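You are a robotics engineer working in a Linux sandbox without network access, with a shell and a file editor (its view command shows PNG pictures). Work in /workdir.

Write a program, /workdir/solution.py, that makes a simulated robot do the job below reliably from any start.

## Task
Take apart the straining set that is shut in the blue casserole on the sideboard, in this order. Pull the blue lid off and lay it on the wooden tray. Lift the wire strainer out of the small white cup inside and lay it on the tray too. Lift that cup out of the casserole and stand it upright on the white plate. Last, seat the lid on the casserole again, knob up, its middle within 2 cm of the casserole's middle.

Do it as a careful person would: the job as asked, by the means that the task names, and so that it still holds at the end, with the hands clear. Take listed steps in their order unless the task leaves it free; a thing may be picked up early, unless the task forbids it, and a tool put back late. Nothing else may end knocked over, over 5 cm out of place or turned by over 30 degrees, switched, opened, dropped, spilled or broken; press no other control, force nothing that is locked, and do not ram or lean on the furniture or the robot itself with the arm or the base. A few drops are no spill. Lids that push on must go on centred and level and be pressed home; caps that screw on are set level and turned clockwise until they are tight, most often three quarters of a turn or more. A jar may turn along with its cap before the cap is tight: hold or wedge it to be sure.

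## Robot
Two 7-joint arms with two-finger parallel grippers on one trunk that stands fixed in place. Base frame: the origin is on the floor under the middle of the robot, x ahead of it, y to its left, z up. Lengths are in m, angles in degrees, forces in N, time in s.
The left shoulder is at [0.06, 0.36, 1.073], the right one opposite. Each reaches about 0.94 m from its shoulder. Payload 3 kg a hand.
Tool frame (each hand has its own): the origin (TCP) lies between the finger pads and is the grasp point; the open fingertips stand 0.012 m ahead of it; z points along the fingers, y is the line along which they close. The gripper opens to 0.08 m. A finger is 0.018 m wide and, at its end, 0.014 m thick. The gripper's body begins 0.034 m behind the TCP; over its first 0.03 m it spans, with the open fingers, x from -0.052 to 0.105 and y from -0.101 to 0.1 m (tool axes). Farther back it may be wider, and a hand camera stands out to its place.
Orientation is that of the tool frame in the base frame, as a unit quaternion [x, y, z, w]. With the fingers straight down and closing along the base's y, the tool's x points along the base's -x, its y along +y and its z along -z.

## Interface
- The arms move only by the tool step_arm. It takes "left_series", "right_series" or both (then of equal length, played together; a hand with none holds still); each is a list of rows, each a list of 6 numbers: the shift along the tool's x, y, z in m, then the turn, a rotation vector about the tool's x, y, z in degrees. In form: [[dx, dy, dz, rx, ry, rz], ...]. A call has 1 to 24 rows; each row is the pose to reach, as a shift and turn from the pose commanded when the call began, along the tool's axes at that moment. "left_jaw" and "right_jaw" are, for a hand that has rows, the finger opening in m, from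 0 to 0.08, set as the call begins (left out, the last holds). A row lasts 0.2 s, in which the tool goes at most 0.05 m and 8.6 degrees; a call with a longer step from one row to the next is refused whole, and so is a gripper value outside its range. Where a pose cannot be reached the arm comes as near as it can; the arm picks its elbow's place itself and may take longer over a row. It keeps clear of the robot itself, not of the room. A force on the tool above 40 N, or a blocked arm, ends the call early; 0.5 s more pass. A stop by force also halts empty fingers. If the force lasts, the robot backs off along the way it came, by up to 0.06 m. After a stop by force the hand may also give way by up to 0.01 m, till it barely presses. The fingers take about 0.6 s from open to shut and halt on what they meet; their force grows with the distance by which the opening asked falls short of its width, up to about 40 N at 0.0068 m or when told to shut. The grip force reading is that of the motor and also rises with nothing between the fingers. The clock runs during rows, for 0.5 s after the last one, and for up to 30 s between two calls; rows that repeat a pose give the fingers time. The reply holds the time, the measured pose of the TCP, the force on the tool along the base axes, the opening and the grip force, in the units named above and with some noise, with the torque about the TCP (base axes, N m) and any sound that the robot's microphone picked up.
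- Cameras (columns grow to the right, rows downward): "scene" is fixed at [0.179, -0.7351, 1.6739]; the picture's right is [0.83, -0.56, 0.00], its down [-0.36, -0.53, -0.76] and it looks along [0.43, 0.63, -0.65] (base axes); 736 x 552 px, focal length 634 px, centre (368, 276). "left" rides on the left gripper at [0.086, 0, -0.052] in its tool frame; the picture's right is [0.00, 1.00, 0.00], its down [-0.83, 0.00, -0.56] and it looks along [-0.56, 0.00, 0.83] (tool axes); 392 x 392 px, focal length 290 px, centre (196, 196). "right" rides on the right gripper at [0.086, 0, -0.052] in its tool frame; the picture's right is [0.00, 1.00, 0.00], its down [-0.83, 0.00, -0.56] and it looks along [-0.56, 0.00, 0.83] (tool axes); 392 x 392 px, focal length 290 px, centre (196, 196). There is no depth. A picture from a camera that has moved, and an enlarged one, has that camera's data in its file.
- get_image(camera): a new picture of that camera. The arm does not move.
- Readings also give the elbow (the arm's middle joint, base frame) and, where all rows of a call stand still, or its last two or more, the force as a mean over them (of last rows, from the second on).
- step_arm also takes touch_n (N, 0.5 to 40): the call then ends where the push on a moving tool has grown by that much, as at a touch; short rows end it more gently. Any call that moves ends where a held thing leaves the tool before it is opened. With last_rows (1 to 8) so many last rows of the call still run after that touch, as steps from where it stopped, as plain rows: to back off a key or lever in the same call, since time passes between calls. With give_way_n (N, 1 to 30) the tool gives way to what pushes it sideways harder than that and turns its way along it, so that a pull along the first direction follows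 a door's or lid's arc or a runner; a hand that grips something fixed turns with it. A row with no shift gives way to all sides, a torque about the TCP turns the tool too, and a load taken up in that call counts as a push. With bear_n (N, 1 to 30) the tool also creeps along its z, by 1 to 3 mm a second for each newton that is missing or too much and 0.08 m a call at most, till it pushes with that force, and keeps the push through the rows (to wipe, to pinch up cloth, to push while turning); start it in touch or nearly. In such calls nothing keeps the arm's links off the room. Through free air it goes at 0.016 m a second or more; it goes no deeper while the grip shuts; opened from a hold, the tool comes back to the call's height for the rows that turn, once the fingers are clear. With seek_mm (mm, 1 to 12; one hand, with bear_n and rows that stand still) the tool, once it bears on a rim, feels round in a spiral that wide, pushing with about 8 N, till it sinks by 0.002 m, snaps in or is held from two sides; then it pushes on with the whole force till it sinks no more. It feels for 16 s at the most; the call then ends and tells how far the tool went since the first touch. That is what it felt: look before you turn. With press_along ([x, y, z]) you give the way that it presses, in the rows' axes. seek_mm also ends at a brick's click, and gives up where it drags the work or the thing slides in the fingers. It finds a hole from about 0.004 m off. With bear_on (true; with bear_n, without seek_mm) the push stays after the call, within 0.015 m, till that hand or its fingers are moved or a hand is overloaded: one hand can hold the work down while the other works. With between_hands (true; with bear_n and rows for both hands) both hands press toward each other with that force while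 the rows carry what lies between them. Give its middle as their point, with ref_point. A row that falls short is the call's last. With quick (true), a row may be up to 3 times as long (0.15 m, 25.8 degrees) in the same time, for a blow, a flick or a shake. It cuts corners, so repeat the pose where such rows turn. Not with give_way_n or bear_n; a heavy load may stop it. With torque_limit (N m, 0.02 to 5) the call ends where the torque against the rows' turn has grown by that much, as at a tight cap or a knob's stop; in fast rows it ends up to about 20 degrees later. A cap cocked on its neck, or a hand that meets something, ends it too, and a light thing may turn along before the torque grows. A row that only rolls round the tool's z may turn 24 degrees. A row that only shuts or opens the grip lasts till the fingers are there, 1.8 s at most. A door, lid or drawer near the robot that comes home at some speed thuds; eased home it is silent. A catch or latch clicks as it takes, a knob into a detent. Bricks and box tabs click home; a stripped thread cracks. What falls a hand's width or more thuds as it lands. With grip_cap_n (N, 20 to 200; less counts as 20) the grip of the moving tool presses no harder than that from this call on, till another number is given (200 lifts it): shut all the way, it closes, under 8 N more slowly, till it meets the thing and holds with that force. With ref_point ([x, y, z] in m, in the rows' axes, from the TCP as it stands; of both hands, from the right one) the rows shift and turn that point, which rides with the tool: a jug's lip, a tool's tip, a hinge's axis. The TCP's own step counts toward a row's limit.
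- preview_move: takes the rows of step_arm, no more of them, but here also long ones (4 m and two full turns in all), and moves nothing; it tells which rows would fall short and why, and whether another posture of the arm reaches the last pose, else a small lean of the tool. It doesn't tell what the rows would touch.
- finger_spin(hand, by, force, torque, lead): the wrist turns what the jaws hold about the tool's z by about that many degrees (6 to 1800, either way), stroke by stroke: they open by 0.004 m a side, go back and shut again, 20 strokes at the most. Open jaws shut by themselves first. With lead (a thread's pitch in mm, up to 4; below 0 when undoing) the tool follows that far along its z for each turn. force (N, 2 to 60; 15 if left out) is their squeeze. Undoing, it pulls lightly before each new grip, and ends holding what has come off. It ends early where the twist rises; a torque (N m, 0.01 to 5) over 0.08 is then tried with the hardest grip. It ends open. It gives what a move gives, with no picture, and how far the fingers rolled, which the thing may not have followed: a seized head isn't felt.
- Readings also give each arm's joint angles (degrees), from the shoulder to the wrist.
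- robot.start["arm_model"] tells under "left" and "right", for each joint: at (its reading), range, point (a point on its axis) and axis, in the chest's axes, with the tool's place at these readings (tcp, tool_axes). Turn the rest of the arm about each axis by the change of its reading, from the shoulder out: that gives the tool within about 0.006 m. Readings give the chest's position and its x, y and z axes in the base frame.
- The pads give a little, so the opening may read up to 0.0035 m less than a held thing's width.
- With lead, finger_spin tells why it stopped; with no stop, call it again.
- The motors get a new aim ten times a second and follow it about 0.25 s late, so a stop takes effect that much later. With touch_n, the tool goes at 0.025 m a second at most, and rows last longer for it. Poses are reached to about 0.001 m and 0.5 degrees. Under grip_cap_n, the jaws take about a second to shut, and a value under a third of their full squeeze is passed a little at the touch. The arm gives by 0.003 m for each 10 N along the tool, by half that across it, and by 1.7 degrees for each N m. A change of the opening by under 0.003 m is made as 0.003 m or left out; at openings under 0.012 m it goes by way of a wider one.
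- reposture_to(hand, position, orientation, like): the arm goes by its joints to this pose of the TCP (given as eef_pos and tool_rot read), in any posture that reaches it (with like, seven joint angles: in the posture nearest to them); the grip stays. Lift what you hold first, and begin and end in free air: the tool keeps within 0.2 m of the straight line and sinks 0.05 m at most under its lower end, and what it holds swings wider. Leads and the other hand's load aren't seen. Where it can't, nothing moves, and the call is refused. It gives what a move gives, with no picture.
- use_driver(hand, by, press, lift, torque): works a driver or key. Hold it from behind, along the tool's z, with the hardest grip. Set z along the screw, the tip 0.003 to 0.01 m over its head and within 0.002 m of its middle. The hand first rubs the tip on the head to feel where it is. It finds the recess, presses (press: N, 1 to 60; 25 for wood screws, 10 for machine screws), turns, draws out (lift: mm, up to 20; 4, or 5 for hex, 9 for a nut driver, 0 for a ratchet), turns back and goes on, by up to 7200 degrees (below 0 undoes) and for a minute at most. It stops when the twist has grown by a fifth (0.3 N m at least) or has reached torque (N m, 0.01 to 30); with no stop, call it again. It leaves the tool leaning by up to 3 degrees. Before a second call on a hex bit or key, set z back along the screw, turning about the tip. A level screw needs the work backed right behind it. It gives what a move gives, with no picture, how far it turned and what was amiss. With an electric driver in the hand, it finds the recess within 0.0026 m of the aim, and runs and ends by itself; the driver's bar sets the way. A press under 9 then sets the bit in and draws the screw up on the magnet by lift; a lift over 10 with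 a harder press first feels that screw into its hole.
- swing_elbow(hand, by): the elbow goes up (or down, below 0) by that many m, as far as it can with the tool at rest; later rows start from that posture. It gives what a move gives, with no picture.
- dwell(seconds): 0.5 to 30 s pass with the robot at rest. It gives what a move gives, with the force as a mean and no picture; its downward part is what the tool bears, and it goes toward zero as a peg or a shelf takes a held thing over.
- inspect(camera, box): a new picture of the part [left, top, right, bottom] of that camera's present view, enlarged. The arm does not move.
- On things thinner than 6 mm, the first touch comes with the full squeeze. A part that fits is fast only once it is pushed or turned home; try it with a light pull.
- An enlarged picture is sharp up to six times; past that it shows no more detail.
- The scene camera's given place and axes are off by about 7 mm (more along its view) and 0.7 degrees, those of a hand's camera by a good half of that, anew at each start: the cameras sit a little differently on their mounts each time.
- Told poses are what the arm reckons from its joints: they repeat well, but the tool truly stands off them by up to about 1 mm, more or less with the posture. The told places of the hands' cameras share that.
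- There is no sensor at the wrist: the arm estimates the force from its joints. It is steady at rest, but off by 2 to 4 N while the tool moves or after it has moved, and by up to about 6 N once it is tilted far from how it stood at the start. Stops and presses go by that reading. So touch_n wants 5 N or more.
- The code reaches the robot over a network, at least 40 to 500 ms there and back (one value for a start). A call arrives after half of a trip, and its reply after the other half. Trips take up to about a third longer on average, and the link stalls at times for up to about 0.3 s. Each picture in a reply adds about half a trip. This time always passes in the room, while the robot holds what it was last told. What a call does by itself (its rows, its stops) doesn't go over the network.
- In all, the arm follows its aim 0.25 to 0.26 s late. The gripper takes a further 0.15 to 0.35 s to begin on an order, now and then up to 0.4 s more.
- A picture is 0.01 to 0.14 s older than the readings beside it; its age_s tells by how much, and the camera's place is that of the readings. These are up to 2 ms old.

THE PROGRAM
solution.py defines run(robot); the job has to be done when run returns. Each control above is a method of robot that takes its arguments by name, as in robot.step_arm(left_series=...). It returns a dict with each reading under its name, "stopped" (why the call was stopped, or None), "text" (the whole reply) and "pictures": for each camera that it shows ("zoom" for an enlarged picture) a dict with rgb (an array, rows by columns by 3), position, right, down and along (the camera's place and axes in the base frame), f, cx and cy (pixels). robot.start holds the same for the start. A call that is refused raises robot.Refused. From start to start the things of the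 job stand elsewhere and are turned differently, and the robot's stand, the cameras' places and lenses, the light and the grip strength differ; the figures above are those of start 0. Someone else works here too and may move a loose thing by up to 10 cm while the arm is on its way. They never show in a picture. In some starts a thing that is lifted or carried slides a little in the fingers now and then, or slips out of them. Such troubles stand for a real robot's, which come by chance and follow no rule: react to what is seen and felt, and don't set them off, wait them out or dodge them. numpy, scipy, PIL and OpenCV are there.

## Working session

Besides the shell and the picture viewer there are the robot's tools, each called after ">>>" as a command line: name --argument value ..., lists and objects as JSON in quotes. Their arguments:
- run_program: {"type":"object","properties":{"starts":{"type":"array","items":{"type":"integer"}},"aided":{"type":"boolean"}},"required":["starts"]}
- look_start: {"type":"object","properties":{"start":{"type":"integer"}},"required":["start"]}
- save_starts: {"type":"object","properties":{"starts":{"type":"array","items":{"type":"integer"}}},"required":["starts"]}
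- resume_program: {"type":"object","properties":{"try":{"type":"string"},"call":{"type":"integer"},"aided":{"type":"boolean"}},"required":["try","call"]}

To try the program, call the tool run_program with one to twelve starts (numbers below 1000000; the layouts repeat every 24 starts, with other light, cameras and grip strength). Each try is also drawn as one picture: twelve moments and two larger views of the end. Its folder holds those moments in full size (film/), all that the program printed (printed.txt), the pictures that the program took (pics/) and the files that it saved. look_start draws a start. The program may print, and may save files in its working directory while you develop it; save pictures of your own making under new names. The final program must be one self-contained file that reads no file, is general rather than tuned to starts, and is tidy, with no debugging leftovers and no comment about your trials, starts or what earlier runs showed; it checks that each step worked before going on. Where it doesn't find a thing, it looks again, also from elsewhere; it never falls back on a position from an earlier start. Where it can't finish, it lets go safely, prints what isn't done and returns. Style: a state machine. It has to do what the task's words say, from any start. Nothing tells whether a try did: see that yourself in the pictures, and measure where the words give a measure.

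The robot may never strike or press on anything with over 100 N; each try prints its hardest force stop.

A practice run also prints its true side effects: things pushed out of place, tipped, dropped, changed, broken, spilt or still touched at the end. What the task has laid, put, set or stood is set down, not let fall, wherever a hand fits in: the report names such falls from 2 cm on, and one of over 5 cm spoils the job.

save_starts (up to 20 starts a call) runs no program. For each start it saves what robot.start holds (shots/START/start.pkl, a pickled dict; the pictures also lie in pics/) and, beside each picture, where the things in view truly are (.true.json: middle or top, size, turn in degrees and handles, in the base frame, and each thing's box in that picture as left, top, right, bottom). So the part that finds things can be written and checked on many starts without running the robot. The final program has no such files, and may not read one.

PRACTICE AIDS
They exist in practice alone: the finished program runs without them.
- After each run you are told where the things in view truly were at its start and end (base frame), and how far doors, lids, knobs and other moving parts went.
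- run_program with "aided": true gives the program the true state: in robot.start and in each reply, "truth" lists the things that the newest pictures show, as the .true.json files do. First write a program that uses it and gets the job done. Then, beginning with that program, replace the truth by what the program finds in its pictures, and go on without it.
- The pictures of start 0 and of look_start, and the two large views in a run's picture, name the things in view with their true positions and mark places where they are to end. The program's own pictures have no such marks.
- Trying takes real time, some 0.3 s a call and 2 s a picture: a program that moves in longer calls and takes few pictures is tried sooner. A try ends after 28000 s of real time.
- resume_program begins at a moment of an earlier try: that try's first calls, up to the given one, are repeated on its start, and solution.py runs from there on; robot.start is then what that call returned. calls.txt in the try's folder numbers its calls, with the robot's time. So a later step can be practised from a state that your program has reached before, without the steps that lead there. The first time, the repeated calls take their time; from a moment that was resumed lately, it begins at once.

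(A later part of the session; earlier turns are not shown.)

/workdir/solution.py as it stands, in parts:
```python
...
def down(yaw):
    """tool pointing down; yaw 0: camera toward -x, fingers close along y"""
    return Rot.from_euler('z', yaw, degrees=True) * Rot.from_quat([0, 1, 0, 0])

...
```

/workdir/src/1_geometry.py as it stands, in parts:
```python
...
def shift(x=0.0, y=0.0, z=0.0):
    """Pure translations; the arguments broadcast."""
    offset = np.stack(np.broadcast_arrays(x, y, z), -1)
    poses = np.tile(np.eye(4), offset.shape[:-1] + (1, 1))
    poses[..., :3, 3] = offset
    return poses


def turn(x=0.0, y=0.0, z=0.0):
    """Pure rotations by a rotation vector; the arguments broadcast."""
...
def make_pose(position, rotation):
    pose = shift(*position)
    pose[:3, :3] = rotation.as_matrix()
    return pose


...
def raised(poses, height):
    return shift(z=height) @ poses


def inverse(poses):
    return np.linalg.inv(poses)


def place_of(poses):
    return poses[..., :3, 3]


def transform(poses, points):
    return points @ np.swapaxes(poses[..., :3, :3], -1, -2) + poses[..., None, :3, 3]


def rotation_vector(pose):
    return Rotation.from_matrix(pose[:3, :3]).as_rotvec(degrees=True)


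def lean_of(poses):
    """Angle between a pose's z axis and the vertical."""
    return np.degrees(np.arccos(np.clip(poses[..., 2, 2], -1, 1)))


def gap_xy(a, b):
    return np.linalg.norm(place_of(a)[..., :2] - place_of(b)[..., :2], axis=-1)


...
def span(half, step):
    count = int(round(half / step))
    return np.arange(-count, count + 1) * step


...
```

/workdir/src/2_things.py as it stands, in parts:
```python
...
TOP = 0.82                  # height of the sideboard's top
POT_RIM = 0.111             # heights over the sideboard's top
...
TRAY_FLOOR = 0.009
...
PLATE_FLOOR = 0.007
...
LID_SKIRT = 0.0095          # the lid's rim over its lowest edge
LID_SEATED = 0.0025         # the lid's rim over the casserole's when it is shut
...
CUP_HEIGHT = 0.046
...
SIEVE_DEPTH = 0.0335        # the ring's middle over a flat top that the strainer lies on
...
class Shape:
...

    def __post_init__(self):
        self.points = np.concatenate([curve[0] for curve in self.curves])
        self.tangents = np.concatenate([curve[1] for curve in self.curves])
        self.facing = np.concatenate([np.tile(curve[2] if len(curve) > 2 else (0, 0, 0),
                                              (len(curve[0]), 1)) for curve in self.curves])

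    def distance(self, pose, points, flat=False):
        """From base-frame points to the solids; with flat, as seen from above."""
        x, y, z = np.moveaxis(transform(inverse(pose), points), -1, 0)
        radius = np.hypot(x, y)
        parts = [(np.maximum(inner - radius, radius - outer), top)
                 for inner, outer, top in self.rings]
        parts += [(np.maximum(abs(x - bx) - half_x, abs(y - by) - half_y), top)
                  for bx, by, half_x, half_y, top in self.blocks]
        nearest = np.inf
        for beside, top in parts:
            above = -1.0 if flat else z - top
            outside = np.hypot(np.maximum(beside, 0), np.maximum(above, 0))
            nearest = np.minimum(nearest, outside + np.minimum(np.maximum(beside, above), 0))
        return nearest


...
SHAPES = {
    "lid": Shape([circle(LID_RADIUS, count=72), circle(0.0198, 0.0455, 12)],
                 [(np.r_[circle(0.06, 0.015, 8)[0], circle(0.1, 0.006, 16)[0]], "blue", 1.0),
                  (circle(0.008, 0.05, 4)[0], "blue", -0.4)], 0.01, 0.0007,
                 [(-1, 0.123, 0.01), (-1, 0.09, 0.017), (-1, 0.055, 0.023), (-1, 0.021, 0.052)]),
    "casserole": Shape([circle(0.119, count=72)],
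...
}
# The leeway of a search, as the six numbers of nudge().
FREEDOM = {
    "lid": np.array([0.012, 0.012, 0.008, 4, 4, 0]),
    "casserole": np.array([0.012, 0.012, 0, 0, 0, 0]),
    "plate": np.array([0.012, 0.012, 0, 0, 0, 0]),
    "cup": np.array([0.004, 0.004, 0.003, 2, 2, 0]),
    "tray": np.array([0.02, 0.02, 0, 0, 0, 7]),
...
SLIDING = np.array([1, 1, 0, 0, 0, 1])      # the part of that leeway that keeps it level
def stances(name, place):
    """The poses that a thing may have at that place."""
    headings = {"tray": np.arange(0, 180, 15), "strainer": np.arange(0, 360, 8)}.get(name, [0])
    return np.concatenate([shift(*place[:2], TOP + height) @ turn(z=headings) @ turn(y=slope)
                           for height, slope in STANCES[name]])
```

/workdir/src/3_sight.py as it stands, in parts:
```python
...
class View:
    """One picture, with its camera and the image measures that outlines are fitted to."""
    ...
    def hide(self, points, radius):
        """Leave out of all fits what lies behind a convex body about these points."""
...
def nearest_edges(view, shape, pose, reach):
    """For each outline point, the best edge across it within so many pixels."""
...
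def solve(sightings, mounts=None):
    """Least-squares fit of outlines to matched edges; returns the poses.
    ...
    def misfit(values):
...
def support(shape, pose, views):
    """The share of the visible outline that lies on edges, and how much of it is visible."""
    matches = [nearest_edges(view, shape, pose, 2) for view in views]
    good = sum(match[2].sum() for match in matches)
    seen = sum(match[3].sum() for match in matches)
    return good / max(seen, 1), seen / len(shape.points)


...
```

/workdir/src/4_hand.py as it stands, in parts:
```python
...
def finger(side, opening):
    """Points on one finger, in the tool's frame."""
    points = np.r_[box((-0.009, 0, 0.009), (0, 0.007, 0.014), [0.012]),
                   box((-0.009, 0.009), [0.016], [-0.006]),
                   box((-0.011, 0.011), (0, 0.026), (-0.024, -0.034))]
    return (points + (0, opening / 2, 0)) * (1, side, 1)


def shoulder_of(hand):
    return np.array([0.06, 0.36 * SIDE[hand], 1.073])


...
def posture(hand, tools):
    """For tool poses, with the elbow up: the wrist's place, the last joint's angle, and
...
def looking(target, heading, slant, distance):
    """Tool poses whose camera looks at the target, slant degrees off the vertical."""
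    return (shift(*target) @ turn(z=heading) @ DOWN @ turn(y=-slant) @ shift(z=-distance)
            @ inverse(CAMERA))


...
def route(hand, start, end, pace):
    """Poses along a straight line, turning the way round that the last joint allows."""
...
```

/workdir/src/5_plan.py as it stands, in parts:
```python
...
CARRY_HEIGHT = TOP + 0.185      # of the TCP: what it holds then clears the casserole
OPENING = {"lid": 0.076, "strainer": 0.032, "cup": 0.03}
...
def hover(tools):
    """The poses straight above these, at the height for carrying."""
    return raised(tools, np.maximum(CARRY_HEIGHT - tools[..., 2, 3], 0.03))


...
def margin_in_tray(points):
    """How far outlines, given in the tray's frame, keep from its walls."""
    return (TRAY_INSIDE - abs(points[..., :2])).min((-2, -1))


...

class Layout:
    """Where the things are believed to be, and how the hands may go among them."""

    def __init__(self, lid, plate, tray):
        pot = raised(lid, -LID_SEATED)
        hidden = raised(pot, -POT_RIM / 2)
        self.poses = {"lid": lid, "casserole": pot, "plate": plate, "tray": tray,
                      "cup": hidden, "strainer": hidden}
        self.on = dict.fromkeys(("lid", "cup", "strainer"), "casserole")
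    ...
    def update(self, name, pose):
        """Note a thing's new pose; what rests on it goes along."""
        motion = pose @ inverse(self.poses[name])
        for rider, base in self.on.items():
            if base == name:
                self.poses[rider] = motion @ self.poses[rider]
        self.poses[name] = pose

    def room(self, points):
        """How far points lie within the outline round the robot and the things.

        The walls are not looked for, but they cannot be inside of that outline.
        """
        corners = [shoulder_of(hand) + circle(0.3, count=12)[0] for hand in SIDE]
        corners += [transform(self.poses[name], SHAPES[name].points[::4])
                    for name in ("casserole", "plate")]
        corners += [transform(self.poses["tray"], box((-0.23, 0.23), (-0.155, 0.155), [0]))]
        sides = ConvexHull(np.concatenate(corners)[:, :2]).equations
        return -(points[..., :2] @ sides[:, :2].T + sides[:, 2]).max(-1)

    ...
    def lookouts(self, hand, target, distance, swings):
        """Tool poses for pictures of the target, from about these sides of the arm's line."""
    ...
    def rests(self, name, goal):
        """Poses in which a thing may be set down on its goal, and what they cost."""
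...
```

```bash
cd /workdir && cat > src/6_body.py <<'E'
# -------------------------------------------------------------------------- the robot

FREE_PACE, CARRY_PACE, LIFT_PACE, TOUCH_PACE = 0.04, 0.025, 0.01, 0.005     # m in each row
TOUCH = 7.0                 # the push that ends a careful move
MOST_ROWS = 24


class Trouble(Exception):
    """A step did not work; the message says how."""


class Body:
    """The arms and the cameras, with the newest readings."""

    def __init__(self, robot):
        self.robot = robot
        self.readings = dict(robot.start)
        self.mounts = {camera: np.eye(4) for camera in ("scene", *SIDE)}

    def tool(self, hand):
        return make_pose(self.readings[f"{hand}_eef_pos"],
                         Rotation.from_quat(self.readings[f"{hand}_tool_rot"]))

    def width(self, hand):
        return self.readings[f"{hand}_gripper_width"]

    def upward_force(self, hand):
        return self.readings[f"{hand}_force"][2]

    def play(self, hand, poses, **options):
        """One call through these poses; returns why it was stopped, if it was."""
        rows = [[*place_of(step).tolist(), *rotation_vector(step).tolist()]
                for step in inverse(self.tool(hand)) @ poses]
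        reply = self.robot.step_arm(**{f"{hand}_series": rows}, **options)
        self.readings.update(reply)
        return reply["stopped"]

    def move(self, hand, target, pace=FREE_PACE, exact=False):
        """Go to a pose through free air."""
        for _ in range(5):
            miss = inverse(self.tool(hand)) @ target
            error = max(np.linalg.norm(place_of(miss)), 0.001 * np.linalg.norm(rotation_vector(miss)))
            if error < (0.001 if exact else 0.005):
                return
            stopped = self.play(hand, route(hand, self.tool(hand), target, pace)[:MOST_ROWS])
            if stopped:
                raise Trouble(f"the {hand} hand was stopped: {stopped}")
        if error > 0.005:
            raise Trouble(f"the {hand} hand did not get to its place")

    def rise(self, hand, pace=FREE_PACE):
        """Go straight up to the height for carrying."""
        missing = CARRY_HEIGHT - self.tool(hand)[2, 3]
        if missing > 0.005:
            self.move(hand, raised(self.tool(hand), missing), pace)

    def lower(self, hand, target):
        """Go down to a pose, or till something is in the way; returns the height still left."""
        left = self.tool(hand)[2, 3] - target[2, 3]
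        for _ in range(6):
            poses = route(hand, self.tool(hand), target, TOUCH_PACE)[:MOST_ROWS]
            stopped = self.play(hand, poses, touch_n=TOUCH)
            before, left = left, self.tool(hand)[2, 3] - target[2, 3]
            if left < 0.003 or before - left < 0.003 or (stopped and left < 0.012):
                break
        return left

    def press(self, hand, force, deepest):
        """Sink in small steps till the upward force reads that much, at most to that height."""
        for _ in range(16):
            if self.upward_force(hand) >= force or self.tool(hand)[2, 3] <= deepest:
                break
            self.play(hand, np.array([raised(self.tool(hand), -0.0015)] * 2))
        return self.upward_force(hand) >= force

    def set_fingers(self, hand, opening):
        if abs(self.width(hand) - opening) > 0.002:
            self.play(hand, np.array([self.tool(hand)] * 5), **{f"{hand}_jaw": opening})

    def picture(self, camera):
        """A new view, with the robot's own parts left out of it."""
        reply = self.robot.get_image(camera=camera)
        self.readings.update(reply)
        view = View(camera, reply["pictures"][camera], self.mounts)
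        for hand in SIDE:
            tool = self.tool(hand)
            for side in (-1, 1):
                view.hide(transform(tool, finger(side, self.width(hand))), 0.003)
            if hand != camera:
                joints = (shoulder_of(hand), self.readings[f"{hand}_elbow"],
                          posture(hand, tool)[0], place_of(tool @ shift(z=-WRIST_BACK)))
                for start, end in zip(joints, joints[1:]):
                    view.hide(np.linspace(start, end, 8), 0.085)
                view.hide(transform(tool, np.r_[PALM, LENS, CUFF]), 0.012)
        return view


E
cat > src/7_job.py <<'E'
# -------------------------------------------------------------------------- the job

@dataclass(frozen=True)
class Step:
    thing: str
    goal: str
    words: str


STEPS = (Step("lid", "tray", "lay the lid on the tray"),
         Step("strainer", "tray", "lay the strainer on the tray"),
         Step("cup", "plate", "stand the cup on the plate"),
         Step("lid", "casserole", "seat the lid on the casserole"))

HELD_WIDTH = {"lid": (0.03, 0.046), "strainer": (0.006, 0.024), "cup": (0.001, 0.012)}
WEIGHT = {"lid": 12.5, "strainer": 0.5, "cup": 2.0}
SEATING_PUSH = 12.0         # on the lid, to press it home
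REACH_OF_SEARCH = 0.12      # how far from where it was last seen a thing is looked for first
MOST_TROUBLES = 7           # in one step


class State(Enum):
    SURVEY = auto()
    CALIBRATE = auto()
    LOOK = auto()
    GRASP = auto()
    CARRY = auto()
    SET_DOWN = auto()
    CHECK = auto()
    RECOVER = auto()
    FINAL_CHECK = auto()
    FINISH = auto()
    DONE = auto()


class Job:
    """The state machine. Each state is a method that returns the next state."""

    def __init__(self, robot):
        self.body = Body(robot)
        self.layout = None
        self.calibrated = False
        self.todo = list(STEPS)
        self.troubles = []      # those of the present step
        self.plan = None
        self.holding = False

    def run(self):
        state = State.SURVEY
        while state is not State.DONE:
            try:
                state = getattr(self, state.name.lower())()
            except (Trouble, self.body.robot.Refused) as trouble:
                self.troubles.append(str(trouble))
                state = State.RECOVER if len(self.troubles) < MOST_TROUBLES else State.FINISH

    # ---- states

    def survey(self):
        """Find the shut casserole, the plate and the tray roughly, with all cameras."""
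        if self.troubles:
            for hand in SIDE:
                self.park(hand, (0.7, 0.4 * (len(self.troubles) % 3 - 1), TOP))
        views = self.glance()
        found = {}
        for name in ("lid", "plate", "tray"):
            guesses = stances(name, (0.65, -0.1))[:1 if name == "lid" else None]
            found[name] = locate(name, views, guesses, 0.8, sliding=True, rough=True)
            if found[name] is None:
                raise Trouble(f"the {name} is not to be seen")
        self.layout = Layout(**found)
        return State.CALIBRATE

    def calibrate(self):
        """Look at the three from all round, and fit their poses and the cameras' mounts."""
        views = []
        for hand, name in (("left", "plate"), ("left", "lid"), ("right", "tray"), ("right", "lid")):
            views += self.views_of(name, hand) + [self.body.picture("scene")]
        names = ("lid", "plate", "tray")
        sightings = []
        for name in names:
            shape, guess, matches = SHAPES[name], self.layout.poses[name], []
            for view in views:
                if support(shape, guess, [view])[1] > 0.35:
                    seeming = locate(name, [view], guess[None], 0.06, sliding=True)
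                    if seeming is not None:
                        matches.append((view, nearest_edges(view, shape, seeming, 2)))
            if len(matches) < 2:
                raise Trouble(f"the {name} is not where it first seemed to be")
            sightings.append((shape, guess, 2 * FREEDOM[name] * SLIDING, matches))
        poses = solve(sightings, self.body.mounts)
        for name, pose, (shape, _, _, matches) in zip(names, poses, sightings):
            if support(shape, pose, [view for view, _ in matches])[0] < CONVINCING[name][1]:
                raise Trouble(f"the pictures of the {name} do not agree")
        self.layout = Layout(*poses)
        self.calibrated = True
        return State.LOOK

    def look(self):
        """Find the step's thing from near by and choose how to take it."""
        step = self.todo[0]
        if step.goal == "casserole" or self.troubles:
            self.find(step.goal)
        self.find(step.thing)
        self.plan = self.layout.plan(step.thing, step.goal)
        if self.plan is None:
            raise Trouble(f"no hand has room or reach to {step.words}")
        return State.GRASP

    def grasp(self):
        body, name, hand = self.body, self.todo[0].thing, self.plan.hand
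        self.park(OTHER[hand], self.layout.place(self.todo[0].goal))
        body.set_fingers(hand, OPENING[name])
        body.move(hand, hover(self.plan.grasp), exact=True)
        now = locate(name, [body.picture(hand)], self.layout.poses[name][None], 0.02, sliding=True)
        if now is None or gap_xy(now, self.layout.poses[name]) > 0.005:
            raise Trouble(f"the {name} is no longer where it was")
        if body.lower(hand, self.plan.grasp) > 0.004:
            raise Trouble(f"the hand met something on its way to the {name}")
        body.set_fingers(hand, 0.0)
        self.holding = True
        self.check_grip()
        body.move(hand, hover(self.plan.grasp), LIFT_PACE)
        self.check_grip()
        self.layout.on[name] = None
        return State.CARRY

    def carry(self):
        """Bring the thing over its goal, and make sure of both before it goes down."""
        body, layout, plan, step = self.body, self.layout, self.plan, self.todo[0]
        for _ in range(4):
            body.move(plan.hand, hover(plan.release), CARRY_PACE, exact=True)
            self.check_grip()
            views = self.glance()
            slid = self.follow_hold(views)
            moved = self.follow_goal(views)
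            if not (slid or moved):
                return State.SET_DOWN
            release, cost = layout.release(plan.hand, step.thing, plan.hold,
                                           layout.rests(step.thing, step.goal))
            if not np.isfinite(cost):
                raise Trouble(f"the {step.goal} is out of reach with this grip")
            plan.release = release
        raise Trouble(f"the {step.goal} does not stay in one place")

    def set_down(self):
        body, plan, step = self.body, self.plan, self.todo[0]
        hanging = body.upward_force(plan.hand)
        if body.lower(plan.hand, plan.release) > 0.016:
            raise Trouble(f"the {step.thing} met something on its way down")
        self.check_grip()
        push = SEATING_PUSH if step.goal == "casserole" else 2.0
        body.press(plan.hand, hanging + WEIGHT[step.thing] + push, plan.release[2, 3] - 0.006)
        self.let_go()
        return State.CHECK

    def check(self):
        """See that the thing rests where it should."""
        step = self.todo[0]
        self.find(step.thing)
        if not self.is_done(step):
            raise Trouble(f"the {step.thing} does not rest well on the {step.goal}")
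        self.todo.pop(0)
        self.troubles = []
        return State.LOOK if self.todo else State.FINAL_CHECK

    def recover(self):
        """Empty and raise the hands, to begin the step again."""
        self.put_back()
        for hand in SIDE:
            self.body.rise(hand)
        if not self.calibrated:
            return State.SURVEY
        return State.LOOK if self.todo else State.FINAL_CHECK

    def final_check(self):
        """See that the strainer and the cup still rest where they were put."""
        for step in STEPS[1:3]:
            self.find(step.thing)
        self.todo = [step for step in STEPS[1:] if not self.is_done(step)]
        return State.LOOK if self.todo else State.FINISH

    def finish(self):
        """Leave the hands empty and clear, and tell what is not done."""
        try:
            self.put_back()
            for hand in SIDE:
                self.park(hand, (0.7, 0, TOP))
        except (Trouble, self.body.robot.Refused) as trouble:
            print(f"The hands are not parked: {trouble}.")
        if self.todo:
            print(f"Not done: {'; '.join(step.words for step in self.todo)}."
                  f" Last trouble: {self.troubles[-1]}.")
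        elif len(self.troubles) >= MOST_TROUBLES:
            print(f"All steps were done, but the last check was not: {self.troubles[-1]}.")
        else:
            print("Done.")
        return State.DONE

    # ---- looking

    def glance(self):
        return [self.body.picture(camera) for camera in self.body.mounts]

    def views_of(self, name, hand=None, place=None, stretch=1.0):
        """Pictures of a thing's place from several sides, by the nearer hand if none is named."""
        place = self.layout.place(name) if place is None else place
        hand = hand or min(SIDE, key=lambda hand: np.linalg.norm(place - shoulder_of(hand)))
        distance, swings = {"tray": (0.48, (-30, 30)), "plate": (0.3, (0,))}.get(
            name, (0.29, (-55, 0, 55)))
        self.park(OTHER[hand], place)
        self.body.rise(hand)
        self.body.set_fingers(hand, 0.08)
        views = []
        for tool in self.layout.lookouts(hand, place, distance * stretch, swings):
            self.body.move(hand, tool)
            views.append(self.body.picture(hand))
        return views

    def find(self, name):
        """Find a thing from near by: where it was last, then in wider rounds."""
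        layout = self.layout
        rounds = [(layout.place(name), 1.0), (layout.place(name), 1.5)]
        rounds += [(layout.place(other), 1.5) for other in ("casserole", "tray", "plate")]
        for place, stretch in rounds:
            views = self.views_of(name, place=place, stretch=stretch)
            pose = views and locate(name, views, stances(name, place), REACH_OF_SEARCH * stretch ** 2)
            if pose is None or not views:
                continue
            if stretch > 1 or np.linalg.norm((place_of(pose) - place)[:2]) > 0.075:
                views = self.views_of(name, place=place_of(pose))
                pose = locate(name, views, pose[None], 0.03)
                if pose is None:
                    continue
            self.note(name, pose, views)
            return
        raise Trouble(f"the {name} is not to be found")

    def note(self, name, pose, views):
        """Take a thing's pose into the layout, with what else these views show near it."""
        layout = self.layout
        shut = name == "lid" and is_seated(pose)
        if shut:
            layout.update("casserole", shift(*pose[:2, 3], TOP + POT_RIM))
        for other in ("casserole", "plate", "tray", "lid", "cup"):
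            hidden = (other == "casserole" and (shut or layout.on["lid"] == "casserole")
                      or other == "cup" and layout.on["cup"] == "casserole" and name != "strainer")
            if other != name and not hidden and support(SHAPES[other], layout.poses[other], views)[1] > 1:
                now = locate(other, views, layout.poses[other][None] if other != "cup"
                             else stances(other, layout.place(other)), REACH_OF_SEARCH, sliding=True)
                if now is not None:
                    layout.update(other, now)
        layout.update(name, pose)
        if name in layout.on:
            layout.on[name] = layout.base_of(name)

    def follow_hold(self, views):
        """See how the thing sits in the fingers, and leave it out of the views.

        Tells whether it sits otherwise than was thought.
        """
        name, tool = self.todo[0].thing, self.body.tool(self.plan.hand)
        thought = tool @ inverse(self.plan.hold)
        seen = locate(name, views, thought[None], 0.0)
        points = SHAPES[name].points
        slid = seen is not None and (
            SHAPES[name].misfit(seen, thought) > 0.004)
        if slid:
            self.plan.hold = inverse(seen) @ tool
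        for view in views:
            view.hide(transform(tool @ inverse(self.plan.hold), np.r_[points, points - (0, 0, BELOW[name])]), 0.005)
        return slid

    def follow_goal(self, views):
        """Tells whether the goal has been moved, and notes where it is then."""
        goal = self.todo[0].goal
        thought = self.layout.poses[goal]
        guesses = thought @ turn(z=span(30, 10) if goal == "tray" else [0])
        seen = locate(goal, views, guesses, REACH_OF_SEARCH, sliding=True)
        if seen is None:
            raise Trouble(f"the {goal} is not to be seen")
        moved = SHAPES[goal].misfit(seen, thought) > 0.006
        if moved:
            self.layout.update(goal, seen)
        return moved

    def is_done(self, step):
        return self.layout.on[step.thing] == step.goal

    # ---- handling

    def park(self, hand, target):
        """Take a hand back to its own side, with its camera on the target."""
        place = np.array([0.24, 0.4 * SIDE[hand], 1.27])
        x, y, z = target - place
        slant = min(np.degrees(np.arctan2(np.hypot(x, y), -z)), 55)
        self.body.rise(hand)
        self.body.move(hand, looking(place, np.degrees(np.arctan2(y, x)), slant, 0.0))

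    def check_grip(self):
        name = self.todo[0].thing
        narrowest, widest = HELD_WIDTH[name]
        if not narrowest <= self.body.width(self.plan.hand) <= widest:
            raise Trouble(f"the {name} is not in the fingers")

    def let_go(self):
        """Open the fingers and rise clear; the thing is noted where it was left."""
        name, hand = self.todo[0].thing, self.plan.hand
        self.layout.poses[name] = self.body.tool(hand) @ inverse(self.plan.hold)
        self.layout.on[name] = None
        self.body.set_fingers(hand, OPENING[name])
        self.holding = False
        self.body.rise(hand, CARRY_PACE)

    def put_back(self):
        """Set down what is still held where it was taken from."""
        if not self.holding:
            return
        body, plan, name = self.body, self.plan, self.todo[0].thing
        if body.width(plan.hand) >= HELD_WIDTH[name][0]:
            if gap_xy(body.tool(plan.hand), plan.grasp) > 0.005:
                body.rise(plan.hand, LIFT_PACE)
                body.move(plan.hand, hover(plan.grasp), CARRY_PACE, exact=True)
            body.lower(plan.hand, plan.grasp)
        self.let_go()


def run(robot):
    Job(robot).run()
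E
python3 - <<'E'
s=open('/workdir/src/2_things.py').read()
s=s.replace('''    def distance(self, pose, points, flat=False):''','''    def misfit(self, pose, other):
        """How far the outline at one pose lies from that at the other, at the most."""
        if self.round:
            other = other @ turn(z=rotation_vector(inverse(other) @ pose)[2])
        return np.linalg.norm(transform(pose, self.points) - transform(other, self.points), axis=1).max()

    def distance(self, pose, points, flat=False):''')
s=s.replace('''    def __post_init__(self):
''','''    def __post_init__(self):
        self.round = not self.blocks
''')
s=s.replace('''# The leeway of a search''','''# How far the things that are carried reach below their outline.
BELOW = {"lid": LID_SKIRT, "cup": CUP_HEIGHT, "strainer": 0.0}
# The leeway of a search''')
open('/workdir/src/2_things.py','w').write(s)
s=open('/workdir/src/5_plan.py').read()
s=s.replace('''    def room(self, points):''','''    def base_of(self, name):
        """What a thing rests well on, or None if it is askew or anywhere else."""
        pose = self.poses[name]
        in_tray = transform(inverse(self.poses["tray"]) @ pose, SHAPES[name].points)
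        height, lean = pose[2, 3] - TOP, lean_of(pose)
        if name == "lid":
            if is_seated(pose):
                return "casserole"
            flat = abs(height - TRAY_FLOOR - LID_SKIRT) < 0.005 and lean < 3
            return "tray" if flat and margin_in_tray(in_tray) > -0.004 else None
        if gap_xy(pose, self.poses["casserole"]) < 0.11:
            return "casserole"
        if name == "strainer":
            flat = height < TRAY_FLOOR + SIEVE_DEPTH + 0.008
            return "tray" if flat and margin_in_tray(in_tray) > -0.004 else None
        upright = abs(height - PLATE_FLOOR - CUP_HEIGHT) < 0.005 and lean < 5
        return "plate" if upright and gap_xy(pose, self.poses["plate"]) < 0.03 else None

    def room(self, points):''')
s=s.replace('''class Layout:''','''def is_seated(lid):
    """Whether a lid at this pose lies level and fully down on the casserole."""
    return abs(lid[2, 3] - TOP - POT_RIM - LID_SEATED) < 0.003 and lean_of(lid) < 1.5


class Layout:''')
open('/workdir/src/5_plan.py','w').write(s)
E
cat > tools/dev_tail.py <<'E'


# ======================================================================= dev wrapper
import pickle as _pickle, time as _time, traceback as _tb
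_LOG = open("log.txt", "w")
_REC = {"views": [], "locates": []}
def _log(*a):
    print(*a, file=_LOG); _LOG.flush()
def _p(pose):
    if pose is None: return "None"
    e = Rotation.from_matrix(pose[:3, :3]).as_euler("ZYX", degrees=True)
    return "[%.4f %.4f %.4f | %.1f %.1f %.1f]" % (*pose[:3, 3], *e)
_TN = {"lid": "casserole lid", "tray": "wooden tray", "plate": "white plate", "casserole": "casserole", "strainer": "tea strainer", "cup": "ramekin"}
_TRUTH = {}
class _Robot:
    def __init__(s, r): s.r = r; s.start = r.start; s.Refused = r.Refused; s.n = 0
    def __getattr__(s, name):
        def call(**k):
            s.n += 1
            try: rep = getattr(s.r, name)(**k)
            except s.r.Refused as e:
                _log("  #%d REFUSED" % s.n, name, e); raise
            for t in rep.get("truth") or []: _TRUTH[t["name"]] = t
            if name == "step_arm":
                h = "left" if "left_series" in k else "right"
                _log("  #%d t%.1f %s rows %d %s pos %s F %s w %.4f g %.0f J6,7 %s %s" % (s.n, rep["clock"], h, len(k[h + "_series"]), {a: b for a, b in k.items() if "series" not in a}, rep[h + "_eef_pos"], rep[h + "_force"], rep[h + "_gripper_width"], rep[h + "_grasp_force"], rep[h + "_joint angles"][5:], "STOP " + rep["stopped"] if rep["stopped"] else ""))
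                extra = [a for a in rep if not a.startswith(("left", "right", "chest")) and a not in ("stopped", "text", "clock", "pictures", "truth")]
                if extra: _log("     extra", {a: rep[a] for a in extra})
                if any(w in rep["text"] for w in ("short", "sound", "hear", "thud")): _log("     text", [l for l in rep["text"].split("\n") if any(w in l for w in ("short", "sound", "hear", "thud"))])
            else:
                _log("  #%d %s %s" % (s.n, name, k))
            return rep
        return call
_picture = Body.picture
def _rec_picture(self, camera, *a, **k):
    v = _picture(self, camera, *a, **k); v.index = len(_REC["views"]); v.call = self.robot.n
    _REC["views"].append(dict(camera=camera, picture=dict(self.readings["pictures"][camera]), call=v.call, truth=self.readings.get("truth"), view=v))
    return v
Body.picture = _rec_picture
_search, _locate, _last = search, locate, {}
def search(*a, **k):
    r = _search(*a, **k); _last["s"] = r; return r
def locate(name, views, guesses, radius, *a, **k):
    t0 = _time.time()
    r = _locate(name, views, guesses, radius, *a, **k)
    p = _last["s"][0] if r is None else r
    T = _TRUTH.get(_TN[name])
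    err = "" if not T else "true %s %s tilt %s err %.1f %.1f" % (T["centre"], T["foot_top_z"], T["tilt"], *(1e3 * (p[:2, 3] - T["centre"][:2])))
    _log("  LOCATE %s views %s r %.2f %s %s -> %s %s score %.2f sup %.2f seen %.2f %s %.1fs" % (name, [v.index for v in views], radius, a, k, "MISS" if r is None else "ok", _p(p), _last["s"][1], *support(SHAPES[name], p, views), err, _time.time() - t0))
    _REC["locates"].append(dict(name=name, views=[v.index for v in views], free=[np.packbits(v.free > 0.5) for v in views], guesses=guesses, radius=radius, a=a, k=k, pose=p, ok=r is not None, mounts=dict(views[0].mounts), truth=dict(_TRUTH)))
    return r
def _wrap(name):
    f = getattr(Job, name)
    def g(self):
        _log("==", name.upper(), self.todo[0].words if self.todo else "", "t=%.0f" % self.body.readings["clock"])
        try: r = f(self)
        except Exception as e:
            _log("!! TROUBLE", name, repr(e)); _REC.setdefault("troubles", []).append("%s: %s" % (name, e)); raise
        if name == "calibrate":
            _log("  mounts", {c: _p(m) for c, m in self.body.mounts.items()})
        if name in ("calibrate", "check", "final_check"):
            _log("  layout", {n: _p(p) for n, p in self.layout.poses.items()}, self.layout.on)
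        if name in ("look", "carry") and self.plan:
            p = self.plan; _log("  plan", p.hand, "cost %.1f" % p.cost, "hold", _p(p.hold), "grasp", _p(p.grasp), "release", _p(p.release), "rest", _p(p.release @ inverse(p.hold)))
        return r
    setattr(Job, name, g)
for _s in State:
    if _s is not State.DONE: _wrap(_s.name.lower())
_run = run
def run(robot):
    try: _run(_Robot(robot))
    except Exception:
        _log(_tb.format_exc()); print(_tb.format_exc()[-600:])
    for v in _REC["views"]: v.pop("view")
    _pickle.dump(_REC, open("rec.pkl", "wb"))
    if _REC.get("troubles"): print("; ".join(_REC["troubles"])[:700])
E
cat > tools/build.py <<'E'
import sys,glob
s=''.join(open(f).read() for f in sorted(glob.glob('/workdir/src/*.py')))
if 'dev' in sys.argv: s+=open('/workdir/tools/dev_tail.py').read()
for a in sys.argv[2:]: s+=open(a).read()
open('/workdir/solution.py','w').write(s)
compile(s,'solution.py','exec'); print(len(s.split('\n')),'lines')
E
python3 tools/build.py dev
```

```text
1323 lines
```

>>> run_program --starts '[1,4,20]' --aided true

```text
start 1: the program did not end by itself; ended at 372 s after 187 calls; force stops 0; side effects: none; picture: runs/006_start1/film.png
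truly, at the start (base frame, m): casserole lid middle [0.681, -0.22, 0.954], turned -90.0 degrees; wooden tray middle [0.661, -0.697, 0.851], turned 84.0 degrees; white plate middle [0.694, 0.106, 0.83], turned -109.0 degrees; casserole middle [0.681, -0.22, 0.876], turned -90.0 degrees
truly, at the end (base frame, m): casserole lid middle [0.662, -0.658, 0.859], turned -125.0 degrees; wooden tray middle [0.661, -0.697, 0.851], turned 84.0 degrees; tea strainer middle [0.704, -0.844, 0.853], turned -126.0 degrees; ramekin middle [0.636, -0.22, 0.849], turned -90.0 degrees; white plate middle [0.694, 0.106, 0.83], turned -109.0 degrees; casserole middle [0.681, -0.22, 0.876], turned -90.0 degrees

start 4: the program ran to its end; ended at 750 s after 372 calls; force stops 0; side effects: none; picture: runs/006_start4/film.png
truly, at the start (base frame, m): casserole lid middle [0.66, 0.04, 0.954], turned -90.0 degrees; wooden tray middle [0.669, -0.324, 0.851], turned -174.0 degrees; white plate middle [0.752, 0.395, 0.83], turned 17.0 degrees; casserole middle [0.66, 0.04, 0.876], turned -90.0 degrees
truly, at the end (base frame, m): casserole lid middle [0.738, -0.319, 0.859], turned -117.0 degrees; wooden tray middle [0.669, -0.324, 0.851], turned -174.0 degrees; tea strainer middle [0.58, -0.352, 0.853], turned -70.0 degrees; ramekin middle [0.757, 0.399, 0.847], turned -164.0 degrees; white plate middle [0.752, 0.395, 0.83], turned 17.0 degrees; casserole middle [0.66, 0.04, 0.876], turned -90.0 degrees
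truly, parts that move: right sideboard door turns from 0 (shut) to 100 (open) degrees: 0 at the start, 0 to 0 on the way, 0 at the end
Not done: seat the lid on the casserole. Last trouble: the casserole is not to be seen.
carry: the casserole is not to be seen; carry: the casserole is not to be seen; carry: the casserole is not to be seen; grasp: the right hand was stopped: stopped in row 10 (right hand): the held thing left the tool; the commanded pose is now the measured one; carry: the casserole is not to be seen; carry: the casserole is not to be seen; carry: the casserole is not to be seen

start 20: the program did not end by itself; ended at 195 s after 115 calls; force stops 0; side effects: none; picture: runs/006_start20/film.png
truly, at the start (base frame, m): casserole lid middle [0.603, 0.118, 0.954], turned -45.0 degrees; wooden tray middle [0.973, -0.249, 0.851], turned -138.0 degrees; white plate middle [0.384, 0.281, 0.83], turned -45.0 degrees; casserole middle [0.603, 0.118, 0.876], turned -45.0 degrees
truly, at the end (base frame, m): casserole lid middle [0.603, 0.118, 0.954], turned -45.0 degrees; wooden tray middle [0.973, -0.249, 0.851], turned -138.0 degrees; white plate middle [0.384, 0.281, 0.83], turned -45.0 degrees; casserole middle [0.603, 0.118, 0.876], turned -45.0 degrees
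```

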